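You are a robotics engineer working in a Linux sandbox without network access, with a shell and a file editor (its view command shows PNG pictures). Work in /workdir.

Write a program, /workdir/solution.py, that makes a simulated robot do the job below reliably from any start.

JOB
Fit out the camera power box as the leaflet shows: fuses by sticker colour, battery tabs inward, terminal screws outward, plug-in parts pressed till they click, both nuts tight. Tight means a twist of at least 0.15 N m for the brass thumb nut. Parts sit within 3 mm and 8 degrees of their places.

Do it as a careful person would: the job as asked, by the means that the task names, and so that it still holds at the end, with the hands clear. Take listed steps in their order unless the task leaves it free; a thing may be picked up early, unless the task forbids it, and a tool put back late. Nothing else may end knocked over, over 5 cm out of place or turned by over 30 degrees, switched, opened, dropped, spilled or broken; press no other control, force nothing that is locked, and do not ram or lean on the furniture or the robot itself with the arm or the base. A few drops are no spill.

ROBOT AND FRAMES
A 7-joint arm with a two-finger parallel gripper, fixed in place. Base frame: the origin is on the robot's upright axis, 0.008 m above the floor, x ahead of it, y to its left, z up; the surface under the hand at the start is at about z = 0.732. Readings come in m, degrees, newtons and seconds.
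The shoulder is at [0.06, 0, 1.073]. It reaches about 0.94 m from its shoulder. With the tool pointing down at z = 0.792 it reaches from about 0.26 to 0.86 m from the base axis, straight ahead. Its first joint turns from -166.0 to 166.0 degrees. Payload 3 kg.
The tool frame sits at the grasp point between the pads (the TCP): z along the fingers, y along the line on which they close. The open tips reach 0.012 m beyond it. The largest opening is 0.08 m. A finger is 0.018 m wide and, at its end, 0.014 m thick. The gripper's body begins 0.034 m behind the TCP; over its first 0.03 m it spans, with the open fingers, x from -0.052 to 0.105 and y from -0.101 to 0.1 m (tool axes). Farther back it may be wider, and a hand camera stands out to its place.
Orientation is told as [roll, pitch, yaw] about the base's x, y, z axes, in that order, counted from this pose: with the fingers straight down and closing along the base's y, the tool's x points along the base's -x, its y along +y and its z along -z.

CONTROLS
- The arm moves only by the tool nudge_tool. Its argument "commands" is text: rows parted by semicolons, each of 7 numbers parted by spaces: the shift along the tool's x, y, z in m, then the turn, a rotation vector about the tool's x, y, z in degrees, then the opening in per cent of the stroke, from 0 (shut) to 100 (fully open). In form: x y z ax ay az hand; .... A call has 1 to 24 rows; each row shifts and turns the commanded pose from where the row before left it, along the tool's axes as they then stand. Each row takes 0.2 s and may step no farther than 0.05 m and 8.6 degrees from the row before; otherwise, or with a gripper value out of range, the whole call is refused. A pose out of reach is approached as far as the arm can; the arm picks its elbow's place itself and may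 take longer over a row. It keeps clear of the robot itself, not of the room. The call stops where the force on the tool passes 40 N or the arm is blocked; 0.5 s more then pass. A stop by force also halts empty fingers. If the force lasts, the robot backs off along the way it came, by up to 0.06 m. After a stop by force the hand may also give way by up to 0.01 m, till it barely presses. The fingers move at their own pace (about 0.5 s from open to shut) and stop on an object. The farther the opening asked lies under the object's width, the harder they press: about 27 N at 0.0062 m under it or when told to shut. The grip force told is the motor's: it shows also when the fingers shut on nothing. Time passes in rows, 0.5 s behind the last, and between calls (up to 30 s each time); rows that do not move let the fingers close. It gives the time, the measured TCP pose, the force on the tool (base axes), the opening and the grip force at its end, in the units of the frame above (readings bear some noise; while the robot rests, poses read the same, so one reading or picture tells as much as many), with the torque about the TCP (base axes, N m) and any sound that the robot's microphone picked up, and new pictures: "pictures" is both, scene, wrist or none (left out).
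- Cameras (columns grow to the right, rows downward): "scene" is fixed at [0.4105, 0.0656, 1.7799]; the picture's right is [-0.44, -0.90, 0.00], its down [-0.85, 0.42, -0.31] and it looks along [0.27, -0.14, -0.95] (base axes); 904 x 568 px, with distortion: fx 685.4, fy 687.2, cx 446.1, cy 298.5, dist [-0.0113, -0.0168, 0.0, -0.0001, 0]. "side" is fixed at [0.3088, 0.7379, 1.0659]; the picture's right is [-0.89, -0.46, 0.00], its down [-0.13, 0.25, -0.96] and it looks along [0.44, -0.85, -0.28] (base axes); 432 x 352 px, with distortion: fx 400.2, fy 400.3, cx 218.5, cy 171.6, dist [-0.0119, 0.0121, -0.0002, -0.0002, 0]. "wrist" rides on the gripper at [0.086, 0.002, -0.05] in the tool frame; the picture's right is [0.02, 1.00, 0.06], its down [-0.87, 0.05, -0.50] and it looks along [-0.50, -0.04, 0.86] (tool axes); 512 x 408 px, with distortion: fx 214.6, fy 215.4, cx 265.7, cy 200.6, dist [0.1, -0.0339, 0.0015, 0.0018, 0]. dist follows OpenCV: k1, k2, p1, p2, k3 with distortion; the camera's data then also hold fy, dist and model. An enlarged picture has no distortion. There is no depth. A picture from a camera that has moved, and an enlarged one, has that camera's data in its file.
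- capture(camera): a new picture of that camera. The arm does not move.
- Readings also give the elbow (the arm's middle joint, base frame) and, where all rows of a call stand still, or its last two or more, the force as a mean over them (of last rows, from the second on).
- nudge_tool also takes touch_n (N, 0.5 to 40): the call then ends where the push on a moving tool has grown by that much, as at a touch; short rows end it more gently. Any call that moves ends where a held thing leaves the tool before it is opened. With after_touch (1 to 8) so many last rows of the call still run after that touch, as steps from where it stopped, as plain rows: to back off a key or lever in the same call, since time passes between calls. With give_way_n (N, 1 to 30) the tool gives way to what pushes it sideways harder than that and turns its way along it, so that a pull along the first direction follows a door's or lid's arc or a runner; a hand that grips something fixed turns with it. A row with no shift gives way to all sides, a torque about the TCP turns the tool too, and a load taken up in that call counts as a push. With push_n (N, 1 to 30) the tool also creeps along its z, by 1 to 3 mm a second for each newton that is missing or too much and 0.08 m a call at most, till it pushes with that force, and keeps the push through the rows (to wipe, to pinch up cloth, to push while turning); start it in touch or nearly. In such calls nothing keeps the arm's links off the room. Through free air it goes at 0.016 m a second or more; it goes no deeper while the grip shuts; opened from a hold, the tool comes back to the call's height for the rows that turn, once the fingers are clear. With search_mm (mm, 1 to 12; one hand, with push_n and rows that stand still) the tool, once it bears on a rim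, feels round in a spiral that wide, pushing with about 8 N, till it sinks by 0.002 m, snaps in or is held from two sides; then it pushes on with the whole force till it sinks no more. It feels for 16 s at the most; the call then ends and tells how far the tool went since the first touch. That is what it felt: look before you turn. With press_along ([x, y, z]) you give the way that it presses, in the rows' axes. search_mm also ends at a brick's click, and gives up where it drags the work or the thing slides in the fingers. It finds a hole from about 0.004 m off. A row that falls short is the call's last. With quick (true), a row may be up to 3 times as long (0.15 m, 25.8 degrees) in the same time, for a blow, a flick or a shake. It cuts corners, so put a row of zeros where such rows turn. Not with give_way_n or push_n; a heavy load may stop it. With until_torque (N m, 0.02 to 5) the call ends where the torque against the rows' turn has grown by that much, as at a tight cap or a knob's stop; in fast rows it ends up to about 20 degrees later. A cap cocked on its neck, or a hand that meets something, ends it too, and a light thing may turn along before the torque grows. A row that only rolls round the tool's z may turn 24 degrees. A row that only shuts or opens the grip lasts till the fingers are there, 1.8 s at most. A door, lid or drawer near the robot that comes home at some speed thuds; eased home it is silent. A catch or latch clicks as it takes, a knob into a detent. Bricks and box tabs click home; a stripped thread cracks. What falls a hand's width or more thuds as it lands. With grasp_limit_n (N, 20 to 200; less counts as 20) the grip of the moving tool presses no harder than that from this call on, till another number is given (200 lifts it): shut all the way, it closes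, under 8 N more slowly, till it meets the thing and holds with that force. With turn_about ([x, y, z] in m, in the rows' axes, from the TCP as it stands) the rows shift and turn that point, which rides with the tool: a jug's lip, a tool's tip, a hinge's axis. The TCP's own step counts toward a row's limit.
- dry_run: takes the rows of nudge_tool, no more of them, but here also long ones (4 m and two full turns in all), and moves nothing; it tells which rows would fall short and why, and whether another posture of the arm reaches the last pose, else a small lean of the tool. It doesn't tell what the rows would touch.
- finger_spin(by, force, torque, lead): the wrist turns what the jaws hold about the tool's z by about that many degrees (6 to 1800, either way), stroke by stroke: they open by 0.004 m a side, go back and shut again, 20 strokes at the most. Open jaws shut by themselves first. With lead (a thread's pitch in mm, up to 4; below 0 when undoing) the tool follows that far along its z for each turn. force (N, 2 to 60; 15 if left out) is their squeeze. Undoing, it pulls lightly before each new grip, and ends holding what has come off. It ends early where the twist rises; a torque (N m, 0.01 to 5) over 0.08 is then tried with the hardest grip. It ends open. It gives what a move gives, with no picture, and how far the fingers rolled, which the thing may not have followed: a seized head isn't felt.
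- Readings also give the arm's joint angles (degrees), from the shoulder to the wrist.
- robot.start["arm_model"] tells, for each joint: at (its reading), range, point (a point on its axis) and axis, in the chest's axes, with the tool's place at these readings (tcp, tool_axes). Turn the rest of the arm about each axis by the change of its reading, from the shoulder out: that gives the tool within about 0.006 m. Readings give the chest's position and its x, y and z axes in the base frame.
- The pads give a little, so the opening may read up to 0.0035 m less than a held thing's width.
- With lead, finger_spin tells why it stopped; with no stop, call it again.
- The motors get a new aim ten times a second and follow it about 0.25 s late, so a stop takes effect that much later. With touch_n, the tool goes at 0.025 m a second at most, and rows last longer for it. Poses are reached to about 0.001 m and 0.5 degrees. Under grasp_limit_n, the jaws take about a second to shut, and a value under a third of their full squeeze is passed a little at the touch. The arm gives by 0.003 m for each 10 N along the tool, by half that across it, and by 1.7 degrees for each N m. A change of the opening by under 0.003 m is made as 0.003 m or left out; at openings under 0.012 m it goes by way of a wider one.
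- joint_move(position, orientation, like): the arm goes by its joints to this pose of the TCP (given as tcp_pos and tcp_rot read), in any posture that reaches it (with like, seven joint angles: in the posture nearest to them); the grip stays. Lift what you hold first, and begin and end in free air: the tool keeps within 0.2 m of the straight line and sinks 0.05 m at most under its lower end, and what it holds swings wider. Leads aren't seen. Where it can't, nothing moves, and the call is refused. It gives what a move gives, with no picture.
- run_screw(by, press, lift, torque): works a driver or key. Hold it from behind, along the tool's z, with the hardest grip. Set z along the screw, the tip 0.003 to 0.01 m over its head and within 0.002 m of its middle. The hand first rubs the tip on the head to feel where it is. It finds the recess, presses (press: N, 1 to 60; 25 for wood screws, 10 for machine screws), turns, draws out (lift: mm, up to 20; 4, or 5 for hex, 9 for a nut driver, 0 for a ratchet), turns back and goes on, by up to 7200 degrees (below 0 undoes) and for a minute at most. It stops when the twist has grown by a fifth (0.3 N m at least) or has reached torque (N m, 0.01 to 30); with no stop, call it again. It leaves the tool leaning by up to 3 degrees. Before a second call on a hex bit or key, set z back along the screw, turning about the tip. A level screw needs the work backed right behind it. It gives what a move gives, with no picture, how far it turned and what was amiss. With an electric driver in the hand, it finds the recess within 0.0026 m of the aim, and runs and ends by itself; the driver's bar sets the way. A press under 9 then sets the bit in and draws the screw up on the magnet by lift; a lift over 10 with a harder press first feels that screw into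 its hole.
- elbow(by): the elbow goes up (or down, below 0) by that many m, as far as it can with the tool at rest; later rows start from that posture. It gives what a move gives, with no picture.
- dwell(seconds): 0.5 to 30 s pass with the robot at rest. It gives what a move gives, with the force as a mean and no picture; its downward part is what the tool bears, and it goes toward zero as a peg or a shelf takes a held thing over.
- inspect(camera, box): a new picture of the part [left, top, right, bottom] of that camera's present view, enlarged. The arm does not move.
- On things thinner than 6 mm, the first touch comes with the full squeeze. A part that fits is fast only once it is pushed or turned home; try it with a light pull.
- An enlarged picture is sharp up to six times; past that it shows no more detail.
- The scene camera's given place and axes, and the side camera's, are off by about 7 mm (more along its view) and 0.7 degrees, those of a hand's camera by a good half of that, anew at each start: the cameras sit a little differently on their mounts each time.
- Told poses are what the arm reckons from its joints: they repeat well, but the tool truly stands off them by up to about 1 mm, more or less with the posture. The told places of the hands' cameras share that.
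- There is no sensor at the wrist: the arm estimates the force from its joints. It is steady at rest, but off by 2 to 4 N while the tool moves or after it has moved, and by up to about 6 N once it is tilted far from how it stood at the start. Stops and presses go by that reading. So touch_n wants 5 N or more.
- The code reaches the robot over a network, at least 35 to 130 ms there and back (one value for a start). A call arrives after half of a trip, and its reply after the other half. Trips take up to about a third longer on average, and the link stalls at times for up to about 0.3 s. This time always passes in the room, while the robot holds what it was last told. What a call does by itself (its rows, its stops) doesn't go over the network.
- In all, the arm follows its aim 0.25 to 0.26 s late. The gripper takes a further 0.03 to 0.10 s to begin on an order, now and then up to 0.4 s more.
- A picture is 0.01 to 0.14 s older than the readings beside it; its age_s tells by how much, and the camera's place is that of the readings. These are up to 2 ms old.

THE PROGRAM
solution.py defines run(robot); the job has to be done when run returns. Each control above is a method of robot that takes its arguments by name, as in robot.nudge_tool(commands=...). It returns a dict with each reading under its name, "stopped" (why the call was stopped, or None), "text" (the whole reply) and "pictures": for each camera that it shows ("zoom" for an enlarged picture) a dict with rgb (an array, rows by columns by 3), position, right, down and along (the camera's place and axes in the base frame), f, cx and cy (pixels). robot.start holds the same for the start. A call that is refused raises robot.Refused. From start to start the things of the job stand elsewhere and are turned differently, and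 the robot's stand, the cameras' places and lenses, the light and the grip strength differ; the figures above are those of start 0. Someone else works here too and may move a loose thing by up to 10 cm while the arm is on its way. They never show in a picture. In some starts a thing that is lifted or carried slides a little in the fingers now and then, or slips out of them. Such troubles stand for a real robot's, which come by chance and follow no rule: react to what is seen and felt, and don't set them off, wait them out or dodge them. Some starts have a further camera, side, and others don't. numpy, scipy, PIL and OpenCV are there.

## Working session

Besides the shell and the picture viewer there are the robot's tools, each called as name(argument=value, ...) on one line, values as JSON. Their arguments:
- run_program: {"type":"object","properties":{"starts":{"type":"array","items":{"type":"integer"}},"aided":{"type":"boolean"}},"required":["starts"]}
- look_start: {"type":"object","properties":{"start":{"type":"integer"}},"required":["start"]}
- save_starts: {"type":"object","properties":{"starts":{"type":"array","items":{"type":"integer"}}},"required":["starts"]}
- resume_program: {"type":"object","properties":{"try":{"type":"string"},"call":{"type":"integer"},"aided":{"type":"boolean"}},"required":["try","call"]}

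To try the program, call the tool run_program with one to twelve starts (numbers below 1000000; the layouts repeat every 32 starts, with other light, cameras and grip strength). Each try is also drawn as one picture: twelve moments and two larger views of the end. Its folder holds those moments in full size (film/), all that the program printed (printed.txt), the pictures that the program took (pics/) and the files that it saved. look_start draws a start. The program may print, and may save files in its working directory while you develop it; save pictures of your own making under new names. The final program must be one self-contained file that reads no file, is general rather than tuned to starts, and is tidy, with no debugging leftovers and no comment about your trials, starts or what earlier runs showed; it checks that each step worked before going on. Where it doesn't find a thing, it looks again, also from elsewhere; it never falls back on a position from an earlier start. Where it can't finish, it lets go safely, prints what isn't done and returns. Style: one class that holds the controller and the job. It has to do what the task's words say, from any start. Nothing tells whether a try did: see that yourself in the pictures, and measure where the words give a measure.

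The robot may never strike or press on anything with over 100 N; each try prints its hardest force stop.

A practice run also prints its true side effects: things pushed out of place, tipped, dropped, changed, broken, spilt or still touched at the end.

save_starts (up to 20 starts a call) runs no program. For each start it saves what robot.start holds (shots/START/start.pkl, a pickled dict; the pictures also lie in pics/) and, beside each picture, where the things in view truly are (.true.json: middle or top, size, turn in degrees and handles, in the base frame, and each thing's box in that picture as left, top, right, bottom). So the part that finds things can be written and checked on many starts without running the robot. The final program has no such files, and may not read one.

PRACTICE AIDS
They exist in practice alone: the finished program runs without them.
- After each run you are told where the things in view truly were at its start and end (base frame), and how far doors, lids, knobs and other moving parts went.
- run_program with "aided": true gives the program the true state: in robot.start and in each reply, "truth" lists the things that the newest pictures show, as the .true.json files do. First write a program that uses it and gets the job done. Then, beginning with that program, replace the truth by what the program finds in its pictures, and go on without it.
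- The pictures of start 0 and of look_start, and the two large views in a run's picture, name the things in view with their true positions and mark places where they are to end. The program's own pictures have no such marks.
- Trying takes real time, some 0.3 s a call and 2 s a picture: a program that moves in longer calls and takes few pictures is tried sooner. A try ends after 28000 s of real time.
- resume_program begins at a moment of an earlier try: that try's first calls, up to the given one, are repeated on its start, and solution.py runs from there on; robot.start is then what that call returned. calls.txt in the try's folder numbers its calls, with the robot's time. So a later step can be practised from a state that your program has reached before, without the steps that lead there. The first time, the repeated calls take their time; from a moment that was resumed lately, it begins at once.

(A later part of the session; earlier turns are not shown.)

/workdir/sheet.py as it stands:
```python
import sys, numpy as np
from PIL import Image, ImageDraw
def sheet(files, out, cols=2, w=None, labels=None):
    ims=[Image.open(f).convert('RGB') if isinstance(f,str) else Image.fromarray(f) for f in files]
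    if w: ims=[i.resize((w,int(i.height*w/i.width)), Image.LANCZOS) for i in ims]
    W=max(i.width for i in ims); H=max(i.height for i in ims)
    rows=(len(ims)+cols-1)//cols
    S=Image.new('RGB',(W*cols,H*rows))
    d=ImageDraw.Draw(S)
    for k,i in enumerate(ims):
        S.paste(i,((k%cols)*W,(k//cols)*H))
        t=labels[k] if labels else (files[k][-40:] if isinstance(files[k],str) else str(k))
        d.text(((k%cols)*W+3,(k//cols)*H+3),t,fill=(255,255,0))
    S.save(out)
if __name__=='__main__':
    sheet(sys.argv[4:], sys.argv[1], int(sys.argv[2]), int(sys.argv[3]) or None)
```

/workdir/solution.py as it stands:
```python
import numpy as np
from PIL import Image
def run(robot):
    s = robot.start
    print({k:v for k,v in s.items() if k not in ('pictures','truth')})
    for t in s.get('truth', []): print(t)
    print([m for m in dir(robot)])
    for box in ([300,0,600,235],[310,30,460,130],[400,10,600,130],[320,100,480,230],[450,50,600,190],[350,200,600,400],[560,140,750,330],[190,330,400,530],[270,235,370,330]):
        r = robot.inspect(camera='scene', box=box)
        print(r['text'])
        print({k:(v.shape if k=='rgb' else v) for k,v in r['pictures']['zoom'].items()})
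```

View /workdir/v/a.png

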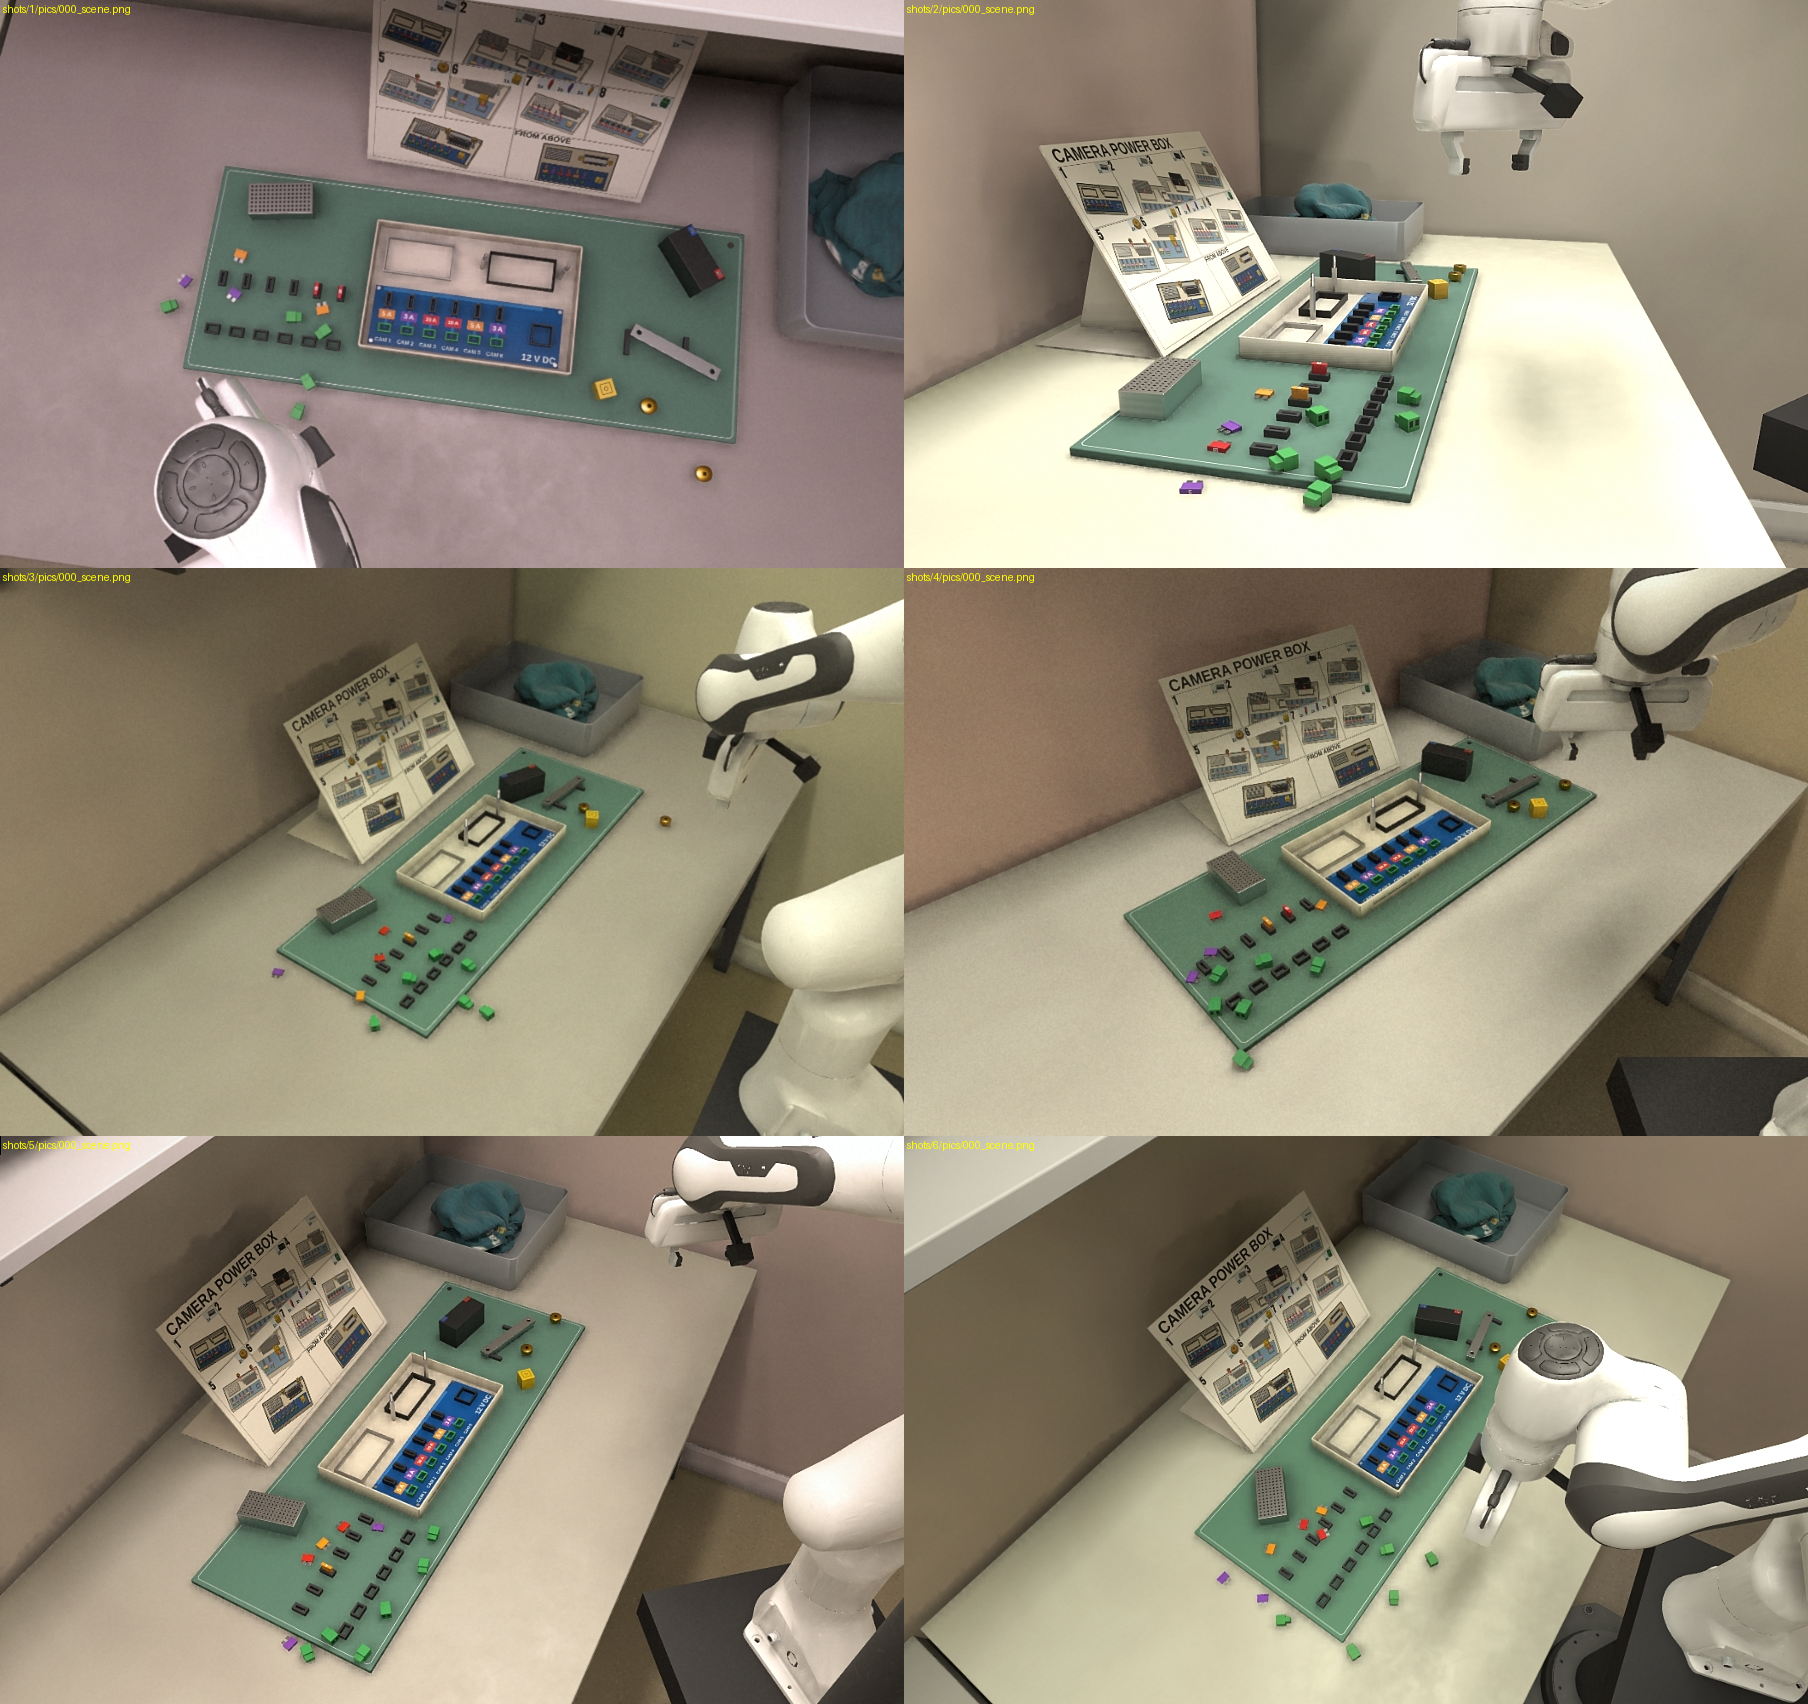

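View /workdir/v/b.png

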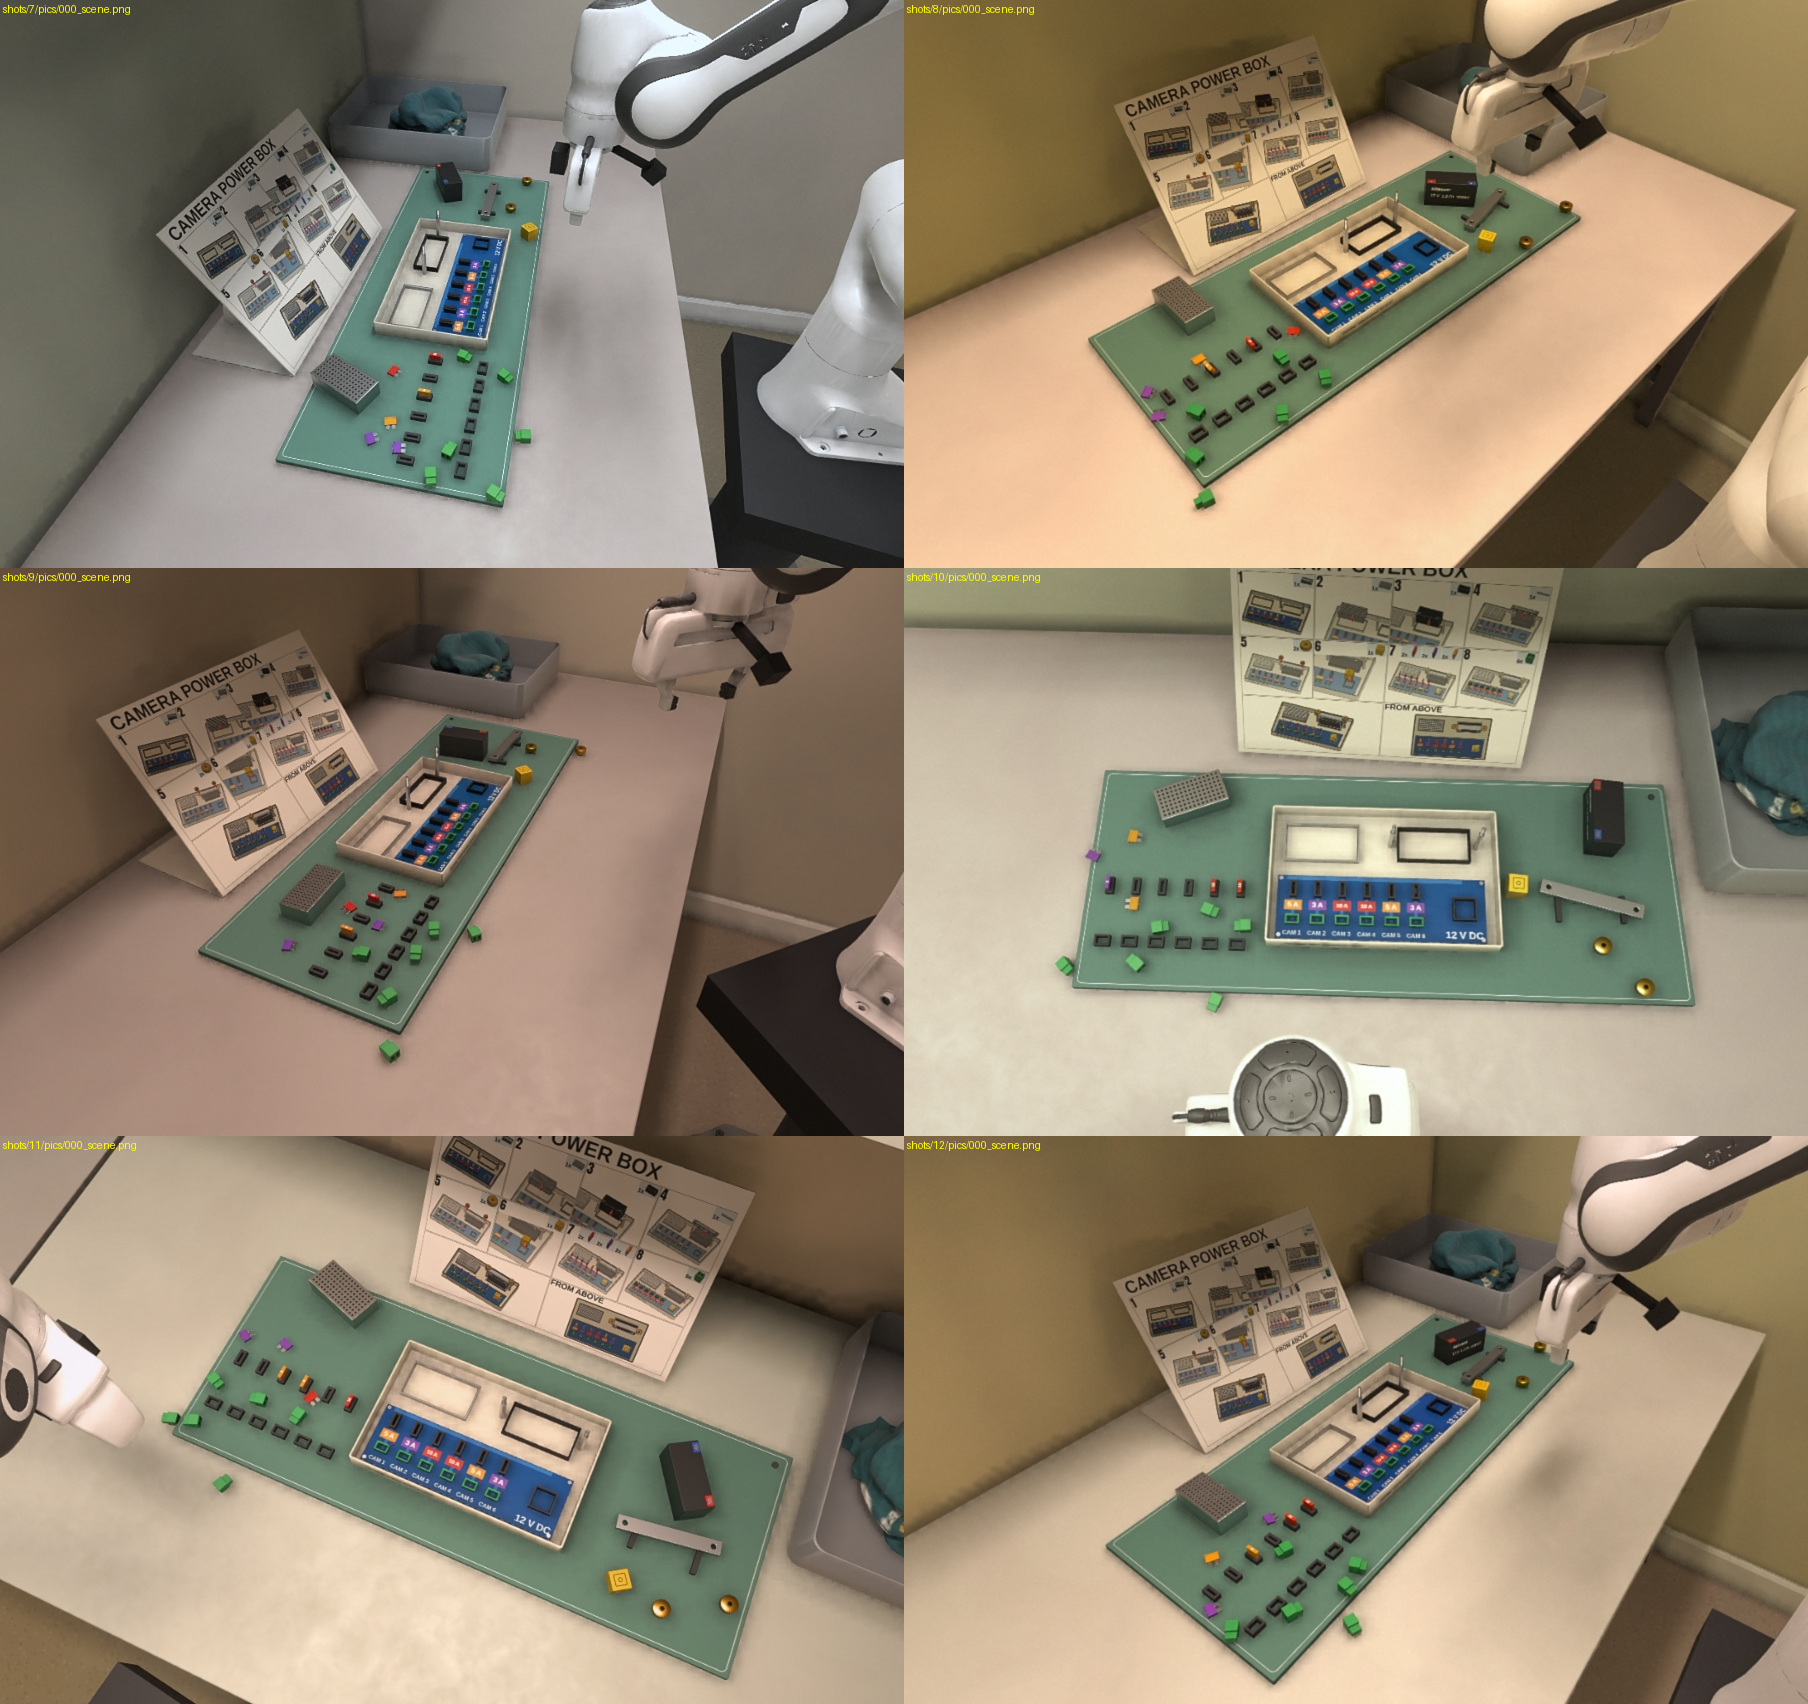

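```bash
cd /workdir; python3 - <<'EOF'
import pickle,json,glob,numpy as np
from scipy.spatial.transform import Rotation as Rot
np.set_printoptions(precision=3,suppress=True,linewidth=200)
R0=np.diag([-1,1,-1.])
for s in range(16):
    d=pickle.load(open(f'shots/{s}/start.pkl','rb'))
    R=Rot.from_euler('xyz',d['tcp_rot'],degrees=True).as_matrix()@R0
    w=d['pictures']['wrist']; sc=d['pictures']['scene']
    print(s,'tcp',d['tcp_pos'],d['tcp_rot'],'chest',d['chest position'],list(d['pictures']))
    print('    w',R.T@(w['position']-np.array(d['tcp_pos'])),R.T@w['along'],R.T@w['right'],w['f'],w['rgb'].shape,w['dist'],w['model'])
    print('    s',sc['position'],sc['along'],sc['f'],sc['rgb'].shape,sc['model'])
    th={}
    for f in glob.glob(f'/workdir/shots/{s}/pics/*.true.json'):
        for t in json.load(open(f))['things']:
            th[(t['name'],tuple(t['centre']))]=t
    print('    r',' '.join('%s%.2f'%(t['name'][:2],np.hypot(t['centre'][0]-0.06,t['centre'][1])) for k,t in sorted(th.items())))
EOF
```

```text
0 tcp [0.434, 0.064, 1.0529] [0.0, 0.0, 0.0] chest [-0.0, -0.0, 1.073] ['scene', 'wrist', 'side']
    w [ 0.086  0.001 -0.05 ] [-0.5   -0.039  0.865] [0.025 0.998 0.06 ] 214.6 (408, 512, 3) [ 0.1   -0.034  0.002  0.002  0.   ] radial
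    s [0.41  0.066 1.78 ] [ 0.274 -0.136 -0.952] 685.4 (568, 904, 3) radial
    r ba0.70 or0.71 or0.73 pu0.70 pu0.77 re0.63 re0.63 re0.69 st0.80 su0.77 te0.46 te0.57 te0.58 te0.57 te0.60 te0.65
1 tcp [0.1628, 0.4691, 1.0588] [0.0, 0.0, 0.0] chest [0.0001, 0.0001, 1.0728] ['scene', 'wrist', 'side']
    w [ 0.095 -0.001 -0.052] [-0.531 -0.06   0.845] [-0.037  0.998  0.048] 210.8 (408, 512, 3) [ 0.065 -0.002  0.001 -0.     0.   ] radial
    s [0.276 0.396 1.816] [ 0.132  0.177 -0.975] 746.7 (568, 904, 3) radial
    r ba0.67 or0.81 or0.70 pu0.82 pu0.76 re0.73 re0.71 re0.58 st0.80 su0.87 te0.62 te0.80 te0.57 te0.60 te0.70 te0.66
2 tcp [0.419, 0.3713, 0.9856] [0.0, 0.0, 0.0] chest [-0.0001, -0.0, 1.073] ['scene', 'wrist', 'side']
    w [ 0.091  0.002 -0.047] [-0.621  0.013  0.784] [ 0.013  1.    -0.007] 237.7 (408, 512, 3) [ 0.046 -0.019  0.    -0.002  0.   ] radial
    s [-0.141  0.915  1.056] [ 0.803 -0.535 -0.263] 694.1 (568, 904, 3) radial
    r ba0.77 or0.71 or0.76 pu0.81 pu0.78 re0.79 re0.70 re0.66 st0.84 su0.86 te0.71 te0.70 te0.73 te0.61 te0.60 te0.70
3 tcp [0.2968, -0.2825, 1.0211] [0.0, 0.0, 0.0] chest [-0.0001, 0.0001, 1.0731] ['scene', 'wrist', 'side']
    w [ 0.091  0.004 -0.048] [-0.597 -0.028  0.802] [-0.052  0.999 -0.004] 214.9 (408, 512, 3) [ 0.1   -0.027  0.002  0.001  0.   ] radial
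    s [0.133 0.746 1.67 ] [ 0.42  -0.658 -0.625] 755.9 (568, 904, 3) radial
    r ba0.79 or0.65 or0.63 pu0.60 pu0.80 re0.65 re0.68 re0.67 st0.82 su0.76 te0.45 te0.49 te0.51 te0.57 te0.61 te0.58
4 tcp [0.4351, 0.2148, 1.0154] [0.0, 0.0, 0.0] chest [0.0001, -0.0001, 1.0729] ['scene', 'wrist', 'side']
    w [ 0.094  0.002 -0.052] [-0.556 -0.036  0.831] [-0.007  0.999  0.039] 226.3 (408, 512, 3) [ 0.045 -0.023  0.002  0.001  0.   ] radial
    s [-0.258  0.518  1.401] [ 0.786  0.001 -0.618] 591.8 (568, 904, 3) radial
    r ba0.72 or0.74 or0.69 pu0.79 pu0.79 re0.73 re0.83 re0.64 st0.84 su0.84 te0.68 te0.70 te0.74 te0.76 te0.64 te0.71
5 tcp [0.5221, 0.0426, 1.0916] [0.0, 0.0, 0.0] chest [0.0001, -0.0002, 1.0731] ['scene', 'wrist', 'side']
    w [ 0.093  0.006 -0.05 ] [-0.504  0.03   0.863] [-0.054  0.996 -0.066] 221.9 (408, 512, 3) [ 0.1   -0.015 -0.001 -0.     0.   ] radial
    s [-0.393  0.597  1.824] [ 0.648 -0.138 -0.749] 786.6 (568, 904, 3) radial
    r ba0.75 or0.72 or0.74 pu0.76 pu0.67 re0.76 re0.73 re0.63 st0.83 su0.84 te0.66 te0.73 te0.70 te0.62 te0.58 te0.58
6 tcp [0.4374, 0.0862, 0.9971] [0.0, 0.0, 0.0] chest [-0.0001, -0.0001, 1.073] ['scene', 'wrist', 'side']
    w [ 0.091 -0.003 -0.049] [-0.549 -0.007  0.836] [-0.009  1.     0.002] 207.3 (408, 512, 3) [ 0.1   -0.037 -0.001 -0.001  0.   ] radial
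    s [0.435 0.443 1.645] [ 0.252 -0.462 -0.85 ] 545.4 (568, 904, 3) radial
    r ba0.67 or0.66 or0.73 pu0.72 pu0.79 re0.64 re0.68 re0.57 st0.73 su0.75 te0.45 te0.51 te0.58 te0.53 te0.58 te0.68
7 tcp [0.4635, -0.0728, 0.9926] [0.0, 0.0, 0.0] chest [0.0001, -0.0003, 1.073] ['scene', 'wrist', 'side']
    w [ 0.085  0.005 -0.046] [-0.577  0.025  0.817] [0.056 0.998 0.009] 244.8 (408, 512, 3) [ 0.053 -0.027  0.001 -0.001  0.   ] radial
    s [0.426 0.641 1.43 ] [ 0.243 -0.71  -0.661] 536.9 (568, 904, 3) radial
    r ba0.72 or0.60 or0.65 pu0.64 pu0.68 re0.59 re0.65 re0.58 st0.83 su0.73 te0.46 te0.52 te0.47 te0.57 te0.60 te0.54
8 tcp [0.5086, -0.1379, 1.0481] [0.0, 0.0, 0.1] chest [-0.0, -0.0001, 1.0731] ['scene', 'wrist', 'side']
    w [ 0.088 -0.005 -0.052] [-0.492  0.042  0.869] [ 0.028  0.999 -0.032] 208.8 (408, 512, 3) [ 0.047 -0.    -0.001  0.002  0.   ] radial
    s [0.1   0.453 1.46 ] [ 0.581 -0.463 -0.669] 621.5 (568, 904, 3) radial
    r ba0.73 or0.66 or0.69 pu0.68 pu0.72 re0.61 re0.64 re0.63 st0.78 su0.78 te0.57 te0.53 te0.51 te0.60 te0.64 te0.59
9 tcp [0.3516, 0.1611, 1.0422] [0.0, 0.1, 0.0] chest [-0.0002, 0.0001, 1.073] ['scene', 'wrist', 'side']
    w [ 0.087  0.005 -0.051] [-0.53   0.044  0.847] [0.085 0.996 0.002] 203.6 (408, 512, 3) [ 0.073 -0.02  -0.001 -0.001  0.   ] radial
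    s [-0.191  0.688  1.351] [ 0.751 -0.282 -0.597] 595.8 (568, 904, 3) radial
    r ba0.77 or0.72 or0.67 pu0.68 pu0.79 re0.70 re0.74 re0.66 st0.82 su0.79 te0.65 te0.65 te0.62 te0.55 te0.69 te0.60
10 tcp [0.4234, 0.0281, 0.995] [0.0, 0.0, 0.0] chest [0.0001, 0.0002, 1.0729] ['scene', 'wrist', 'side']
    w [ 0.087 -0.002 -0.049] [-0.598  0.069  0.798] [ 0.018  0.997 -0.073] 211.7 (408, 512, 3) [ 0.068 -0.007  0.    -0.     0.   ] radial
    s [ 0.384 -0.002  1.755] [ 0.365 -0.009 -0.931] 778.8 (568, 904, 3) radial
    r ba0.74 or0.72 or0.81 pu0.75 pu0.81 re0.69 re0.70 re0.72 st0.85 su0.84 te0.55 te0.68 te0.63 te0.64 te0.67 te0.67
11 tcp [0.3883, 0.2912, 1.0485] [0.1, -0.1, 0.0] chest [0.0002, 0.0001, 1.0729] ['scene', 'wrist', 'side']
    w [ 0.089 -0.005 -0.048] [-0.614 -0.007  0.789] [0.01  1.    0.016] 222.4 (408, 512, 3) [ 0.099 -0.026  0.     0.001  0.   ] radial
    s [ 0.324 -0.202  1.772] [ 0.312  0.181 -0.933] 755.9 (568, 904, 3) radial
    r ba0.69 or0.60 or0.59 pu0.67 pu0.65 re0.57 re0.57 re0.60 st0.75 su0.74 te0.44 te0.54 te0.53 te0.59 te0.56 te0.54
12 tcp [0.4343, -0.2159, 0.9948] [0.0, 0.0, 0.0] chest [-0.0001, 0.0001, 1.0729] ['scene', 'wrist', 'side']
    w [ 0.091  0.004 -0.047] [-0.601  0.006  0.799] [0.061 0.997 0.038] 225.6 (408, 512, 3) [ 0.1   -0.03   0.001 -0.001  0.   ] radial
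    s [0.203 0.512 1.419] [ 0.491 -0.615 -0.617] 617.1 (568, 904, 3) radial
    r ba0.73 or0.64 or0.69 pu0.65 pu0.65 re0.61 re0.62 re0.65 st0.80 su0.74 te0.47 te0.50 te0.50 te0.55 te0.61 te0.60
13 tcp [0.4254, 0.0261, 1.0701] [0.0, 0.1, -0.1] chest [0.0, 0.0, 1.073] ['scene', 'wrist', 'side']
    w [ 0.084 -0.006 -0.048] [-0.606 -0.052  0.794] [-0.027  0.999  0.045] 232.0 (408, 512, 3) [ 0.049 -0.011  0.002 -0.002  0.   ] radial
    s [-0.263  0.427  1.355] [ 0.837 -0.076 -0.542] 683.6 (568, 904, 3) radial
    r ba0.74 or0.68 or0.76 pu0.72 pu0.72 re0.80 re0.66 re0.62 st0.83 su0.80 te0.61 te0.68 te0.49 te0.57 te0.55 te0.65
14 tcp [0.3646, 0.3202, 1.0893] [-0.1, -0.1, 0.2] chest [0.0001, 0.0001, 1.0728] ['scene', 'wrist', 'side']
    w [ 0.089 -0.005 -0.049] [-0.564 -0.002  0.826] [-0.009  1.    -0.004] 234.7 (408, 512, 3) [ 0.1   -0.05  -0.002 -0.001  0.   ] radial
    s [0.238 0.351 1.762] [ 0.34   0.106 -0.934] 670.2 (568, 904, 3) radial
    r ba0.77 or0.77 or0.69 pu0.86 pu0.69 re0.68 re0.66 re0.78 st0.86 su0.79 te0.60 te0.66 te0.72 te0.59 te0.59 te0.67
15 tcp [0.4186, -0.3513, 1.0279] [0.0, 0.0, 0.0] chest [-0.0001, 0.0001, 1.0729] ['scene', 'wrist', 'side']
    w [ 0.094 -0.003 -0.05 ] [-0.566 -0.031  0.824] [-0.089  0.996 -0.023] 211.5 (408, 512, 3) [ 0.065 -0.009  0.     0.001  0.   ] radial
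    s [0.401 0.885 1.113] [ 0.259 -0.911 -0.321] 668.6 (568, 904, 3) radial
    r ba0.65 or0.65 or0.64 pu0.69 pu0.66 re0.70 re0.61 re0.56 st0.72 su0.77 te0.58 te0.51 te0.54 te0.65 te0.64 te0.61
```

```bash
cd /workdir; mkdir -p src; cat > src/x_base.py <<'EOF'
import numpy as np, cv2, pickle, time
from scipy.spatial.transform import Rotation as Rot
np.set_printoptions(precision=4, suppress=True, linewidth=200)
DOWN=np.diag([-1.,1,-1])
def rv(v): return Rot.from_rotvec(np.radians(v)).as_matrix()
def Rz(a): return rv([0,0,a])
def Ry(a): return rv([0,a,0])
def Rx(a): return rv([a,0,0])
def tool(yaw, tilt=0):
    # tilt>0: camera side goes up
    return Rz(yaw)@DOWN@Ry(tilt)
class X:
    def __init__(s, robot):
        s.r=robot; s.take(robot.start); s.hand=100 if s.gap>0.075 else (0 if s.last['gripper_force']>5 else s.gap/0.0008)
        s.truth=robot.start.get('truth')
    def take(s,d):
        if 'tcp_pos' in d:
            s.last=d; s.p=np.array(d['tcp_pos']); s.R=Rot.from_euler('xyz',d['tcp_rot'],degrees=True).as_matrix()@DOWN
            s.gap=d['finger_gap']; s.F=np.array(d['force'])
        if d.get('truth'): s.truth=d['truth']
        return d
    def rows(s,p,R,step=0.04,turn=8,hand=None):
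        if hand is not None: s.hand=hand
        w=Rot.from_matrix(s.R.T@R).as_rotvec(degrees=True); d=np.array(p)-s.p
        n=int(max(1,np.ceil(np.linalg.norm(d)/step),np.ceil(np.linalg.norm(w)/turn)))
        return [list((s.R@rv(w*i/n)).T@d/n)+list(w/n)+[s.hand] for i in range(n)]
    def txt(s,rows): return '; '.join(' '.join('%.5f'%v for v in r) for r in rows)
    def send(s,rows,**k):
        for i in range(0,len(rows),24):
            d=s.take(s.r.nudge_tool(commands=s.txt(rows[i:i+24]),**k))
            if d['stopped']: print('STOP',d['stopped']); break
        return d
    def go(s,p,R=None,step=0.04,turn=8,hand=None,**k):
        R=s.R if R is None else R
        d=s.send(s.rows(p,R,step,turn,hand),**k)
        print('go t=%.1f err mm'%d['time_s'],(s.p-p)*1000,'deg',Rot.from_matrix(R.T@s.R).as_rotvec(degrees=True).round(2),'F',s.F,'gap',s.gap,d['gripper_force'])
        return d
    def grip(s,h,**k):
        s.hand=h; return s.send([[0]*6+[h]],**k)
    def cam(s,name='wrist'):
        return s.take(s.r.capture(camera=name))['pictures'][name]
    def proj(s,c,P):
        q=(np.atleast_2d(P)-c['position'])@np.array([c['right'],c['down'],c['along']]).T
        K=np.array([[c['f'],0,c['cx']],[0,c.get('fy',c['f']),c['cy']],[0,0,1]])
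        return cv2.projectPoints(q,np.zeros(3),np.zeros(3),K,np.array(c.get('dist',[0]*5),float))[0][:,0]
    def zoom(s,name,c,P,z=6):
        u,v=s.proj(c,P)[0]; H,W=c['rgb'].shape[:2]; w,h=W/z/2,H/z/2
        u=np.clip(u,w,W-w); v=np.clip(v,h,H-h)
        return s.take(s.r.inspect(camera=name,box=[float(u-w),float(v-h),float(u+w),float(v+h)]))['pictures']['zoom']
EOF
cat > src/e1.py <<'EOF'
def run(robot):
    x=X(robot); T=list(x.truth); P=robot.start['pictures']
    t0=time.time()
    # look at the hand from the side camera
    d=x.go([0.45,0.35,0.93],tool(0)); print(d['text'])
    c=P['side']; v=x.p-c['position']; yaw=np.degrees(np.arctan2(v[1],v[0]))
    x.go([0.45,0.35,1.0],tool(yaw+90))
    x.zoom('side',c,x.p+[-0.02,0,0.06],1.5)
    x.zoom('side',c,x.p+[0,0,0.01],5)
    x.go([0.45,0.35,1.0],tool(yaw),hand=30)
    x.zoom('side',c,x.p+[0,0,0.06],1.5)
    x.zoom('side',c,x.p+[0,0,0.01],5)
    print(time.time()-t0)
    x.go([0.68,-0.1,0.90],tool(0),hand=100); c=x.cam()
    x.go([0.68,0.2,0.82],tool(0),hand=100); c=x.cam()
    for t in T:
        if 'fuse' in t['name'] or 'term' in t['name']:
            x.zoom('wrist',c,t['centre'])
    print(time.time()-t0)
    print(robot.dry_run(commands='-0.3 0 0 0 0 0 100')['text'])
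    print(robot.dry_run(commands='-0.1 0 0 0 0 0 100; 0 0 0 0 0 200 100'))
    for i in range(3):
        print(x.send([[0,0,0,0,0,0,100]])['tcp_pos'])
EOF
cat src/x_base.py src/e1.py > solution.py
```

```text
(no output)
```

run_program(starts=[0], aided=true)

```text
start 0: the program ran to its end; ended at 18 s after 28 calls; force stops 0; side effects: none; picture: runs/003_start0/film.png
truly, at the start (base frame, m): stand-by battery middle [0.741, -0.416, 0.766], turned 170.0 degrees; battery strap middle [0.628, -0.403, 0.753], turned 87.0 degrees; orange fuse middle [0.733, 0.228, 0.744], turned -131.0 degrees; terminal block middle [0.54, 0.314, 0.739], turned 101.0 degrees; purple fuse middle [0.777, 0.293, 0.741], turned 87.0 degrees; terminal block middle [0.508, 0.103, 0.739], turned 22.0 degrees; red fuse middle [0.668, 0.18, 0.744], turned 140.0 degrees; terminal block middle [0.65, 0.279, 0.749], turned 37.0 degrees; red fuse middle [0.685, 0.082, 0.752], turned -94.0 degrees; terminal block middle [0.575, 0.277, 0.749], turned -84.0 degrees; orange fuse middle [0.737, 0.263, 0.744], turned 152.0 degrees; terminal block middle [0.648, 0.097, 0.749], turned 129.0 degrees; purple fuse middle [0.732, 0.185, 0.744], turned 154.0 degrees; terminal block middle [0.59, 0.212, 0.749], turned 50.0 degrees; relay middle [0.685, -0.301, 0.755], turned 40.0 degrees; supply module middle [0.821, 0.095, 0.756], turned 173.0 degrees
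truly, at the end (base frame, m): stand-by battery middle [0.741, -0.416, 0.766], turned 170.0 degrees; battery strap middle [0.628, -0.403, 0.753], turned 87.0 degrees; orange fuse middle [0.733, 0.228, 0.744], turned -131.0 degrees; terminal block middle [0.54, 0.314, 0.739], turned 101.0 degrees; purple fuse middle [0.777, 0.293, 0.741], turned 87.0 degrees; terminal block middle [0.508, 0.103, 0.739], turned 22.0 degrees; red fuse middle [0.668, 0.18, 0.744], turned 140.0 degrees; terminal block middle [0.65, 0.279, 0.749], turned 37.0 degrees; red fuse middle [0.685, 0.082, 0.752], turned -94.0 degrees; terminal block middle [0.575, 0.277, 0.749], turned -84.0 degrees; orange fuse middle [0.737, 0.263, 0.744], turned 152.0 degrees; terminal block middle [0.648, 0.097, 0.749], turned 129.0 degrees; purple fuse middle [0.732, 0.185, 0.744], turned 154.0 degrees; terminal block middle [0.59, 0.212, 0.749], turned 50.0 degrees; relay middle [0.685, -0.301, 0.755], turned 40.0 degrees; supply module middle [0.821, 0.095, 0.756], turned 173.0 degrees
01 m and 69.0 degrees; another posture of the arm reaches the last pose)', 'truth': [{'name': 'stand-by battery', 'centre': [0.741, -0.416, 0.766], 'size': [0.094, 0.042, 0.05], 'yaw': 170.0, 'tilt': 0, 'foot_top_z': [0.741, 0.792]}, {'name': 'battery strap', 'centre': [0.628, -0.403, 0.753], 'size': [0.139, 0.019, 0.008], 'yaw': 87.0, 'tilt': 0, 'foot_top_z': [0.749, 0.757]}, {'name': 'orange fuse', 'centre': [0.733, 0.228, 0.744], 'size': [0.005, 0.018, 0.018], 'yaw': -131.0, 'tilt': 88, 'foot_top_z': [0.741, 0.746]}, {'name': 'terminal block', 'centre': [0.54, 0.314, 0.739], 'size': [0.015, 0.014, 0.022], 'yaw': 101.0, 'tilt': 90, 'foot_top_z': [0.732, 0.746]}, {'name': 'purple fuse', 'centre': [0.777, 0.293, 0.741], 'size':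 [0.005, 0.018, 0.018], 'yaw': 87.0, 'tilt': 125, 'foot_top_z': [0.732, 0.751]}, {'name': 'terminal block', 'centre': [0.508, 0.103, 0.739], 'size': [0.015, 0.014, 0.022], 'yaw': 22.0, 'tilt': 90, 'foot_top_z': [0.732, 0.746]}, {'name': 'red fuse', 'centre': [0.668, 0.18, 0.744], 'size': [0.005, 0.018, 0.018], 'yaw': 140.0, 'tilt': 88, 'foot_top_z': [0.741, 0.746]}, {'name': 'terminal block', 'centre': [0.65, 0.279, 0.749], 'size': [0.015, 0.014, 0.022], 'yaw': 37.0, 'tilt': 90, 'foot_top_z': [0.741, 0.756]}, {'name': 'red fuse', 'centre': [0.685, 0.082, 0.752], 'size': [0.005, 0.018, 0.018], 'yaw': -94.0, 'tilt': 0, 'foot_top_z': [0.743, 0.761]}, {'name': 'terminal block', 'centre': [0.575, 0.277, 0.749], 'size': [0.015, 0.014, 0.022], 'yaw': -84.0, 'tilt': 90, 'foot_top_z': [0.741, 0.756]}, {'name': 'orange fuse', 'centre': [0.737, 0.263, 0.744], 'size': [0.005, 0.018, 0.018], 'yaw': 152.0, 'tilt': 88, 'foot_top_z': [0.741, 0.746]}, {'name': 'terminal block', 'centre': [0.648, 0.097, 0.749], 'size': [0.015, 0.014, 0.022], 'yaw': 129.0, 'tilt': 90, 'foot_top_z': [0.741, 0.756]}, {'name': 'purple fuse', 'centre': [0.732, 0.185, 0.744], 'size': [0.005, 0.018, 0.018], 'yaw': 154.0, 'tilt': 88, 'foot_top_z': [0.741, 0.746]}, {'name': 'terminal block', 'centre': [0.59, 0.212, 0.749], 'size': [0.015, 0.014, 0.022], 'yaw': 50.0, 'tilt': 90, 'foot_top_z': [0.741, 0.756]}, {'name': 'relay', 'centre': [0.685, -0.301, 0.755], 'size': [0.025, 0.025, 0.027], 'yaw': 40.0, 'tilt': 0, 'foot_top_z': [0.741, 0.768]}, {'name': 'supply module', 'centre': [0.821, 0.095, 0.756], 'size': [0.097, 0.049, 0.029], 'yaw': 173.0, 'tilt': 0, 'foot_top_z': [0.741, 0.77]}], 'pictures': {}}
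[0.6797, 0.1995, 0.8203]
[0.6798, 0.1993, 0.8203]
[0.6797, 0.1993, 0.8203]
```

```bash
cd /workdir; cut -c1-330 runs/003_start0/printed.txt; cd runs/003_start0/pics; ls *.png | tr '\n' ' '; python3 /workdir/sheet.py /workdir/v/a.png 2 700 $(ls *zoom.png | head -4);  python3 /workdir/sheet.py /workdir/v/b.png 4 400 $(ls *wrist.png | tail -2) $(ls *zoom.png | tail -n +5 | head -10)
```

```text
go t=2.3 err mm [-0.7  0.2 -0.3] deg [ 0.1  0.1 -0. ] F [-0.1 -1.7  1.7] gap 0.0801 0.0
time_s: 2.3
tcp_pos: [0.4493, 0.3502, 0.9297]
tcp_rot: [-0.1, 0.1, 0.0]
force: [-0.1, -1.7, 1.7]
torque: [0.37, -0.19, 0.03]
finger_gap: 0.0801
gripper_force: 0.0
joint angles: [21.6, 8.2, 20.4, 131.8, -4.4, 40.7, 45.1]
elbow: [0.1619, 0.071, 1.375]
joints allow a turn about the tool's z of: [70.0, -290.0]
chest position: [-0.0, -0.0, 1.073]
chest axes: [[1.0, 0.0001, 0.0], [-0.0001, 1.0, 0.0], [0.0, 0.0, 1.0]]
go t=3.6 err mm [0.2 0.4 0. ] deg [-0.1  -0.2  -0.28] F [ 1.  -0.3  1.1] gap 0.0801 0.0
go t=6.8 err mm [0.7 0.1 0.2] deg [-0.1  -0.    0.32] F [0.5 0.2 2.3] gap 0.0243 0.2
4.545312881469727
go t=10.8 err mm [0.  1.2 0.1] deg [ 0.2  0.1 -0.1] F [ 0.2 -0.4  2.6] gap 0.0795 0.0
go t=13.8 err mm [ 0.4 -1.9  0.4] deg [-0.1  0.   0. ] F [-0.3  0.2  1.7] gap 0.0795 0.1
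12.18764042854309
would fall short: row 1 (row 1: the arm is stretched; short by 0.14 m and 0.0 degrees; no clear posture reaches the last pose from here)
{'stopped': None, 'text': 'would fall short: row 2 (row 2: joint 7 at its end (1 is at the shoulder); short by 0.001 m and 69.0 degrees; another posture of the arm reaches the last pose)', 'would fall short': 'row 2 (row 2: joint 7 at its end (1 is at the shoulder); short by 0.001 m and 69.0 degrees; another posture of the arm r
[0.6797, 0.1995, 0.8203]
[0.6798, 0.1993, 0.8203]
[0.6797, 0.1993, 0.8203]
000_scene.png 000_side.png 000_wrist.png 003_zoom.png 004_zoom.png 007_zoom.png 008_zoom.png 010_wrist.png 013_wrist.png 014_zoom.png 015_zoom.png 016_zoom.png 017_zoom.png 018_zoom.png 019_zoom.png 020_zoom.png 021_zoom.png 022_zoom.png 023_zoom.png 024_zoom.png 025_zoom.png 
```

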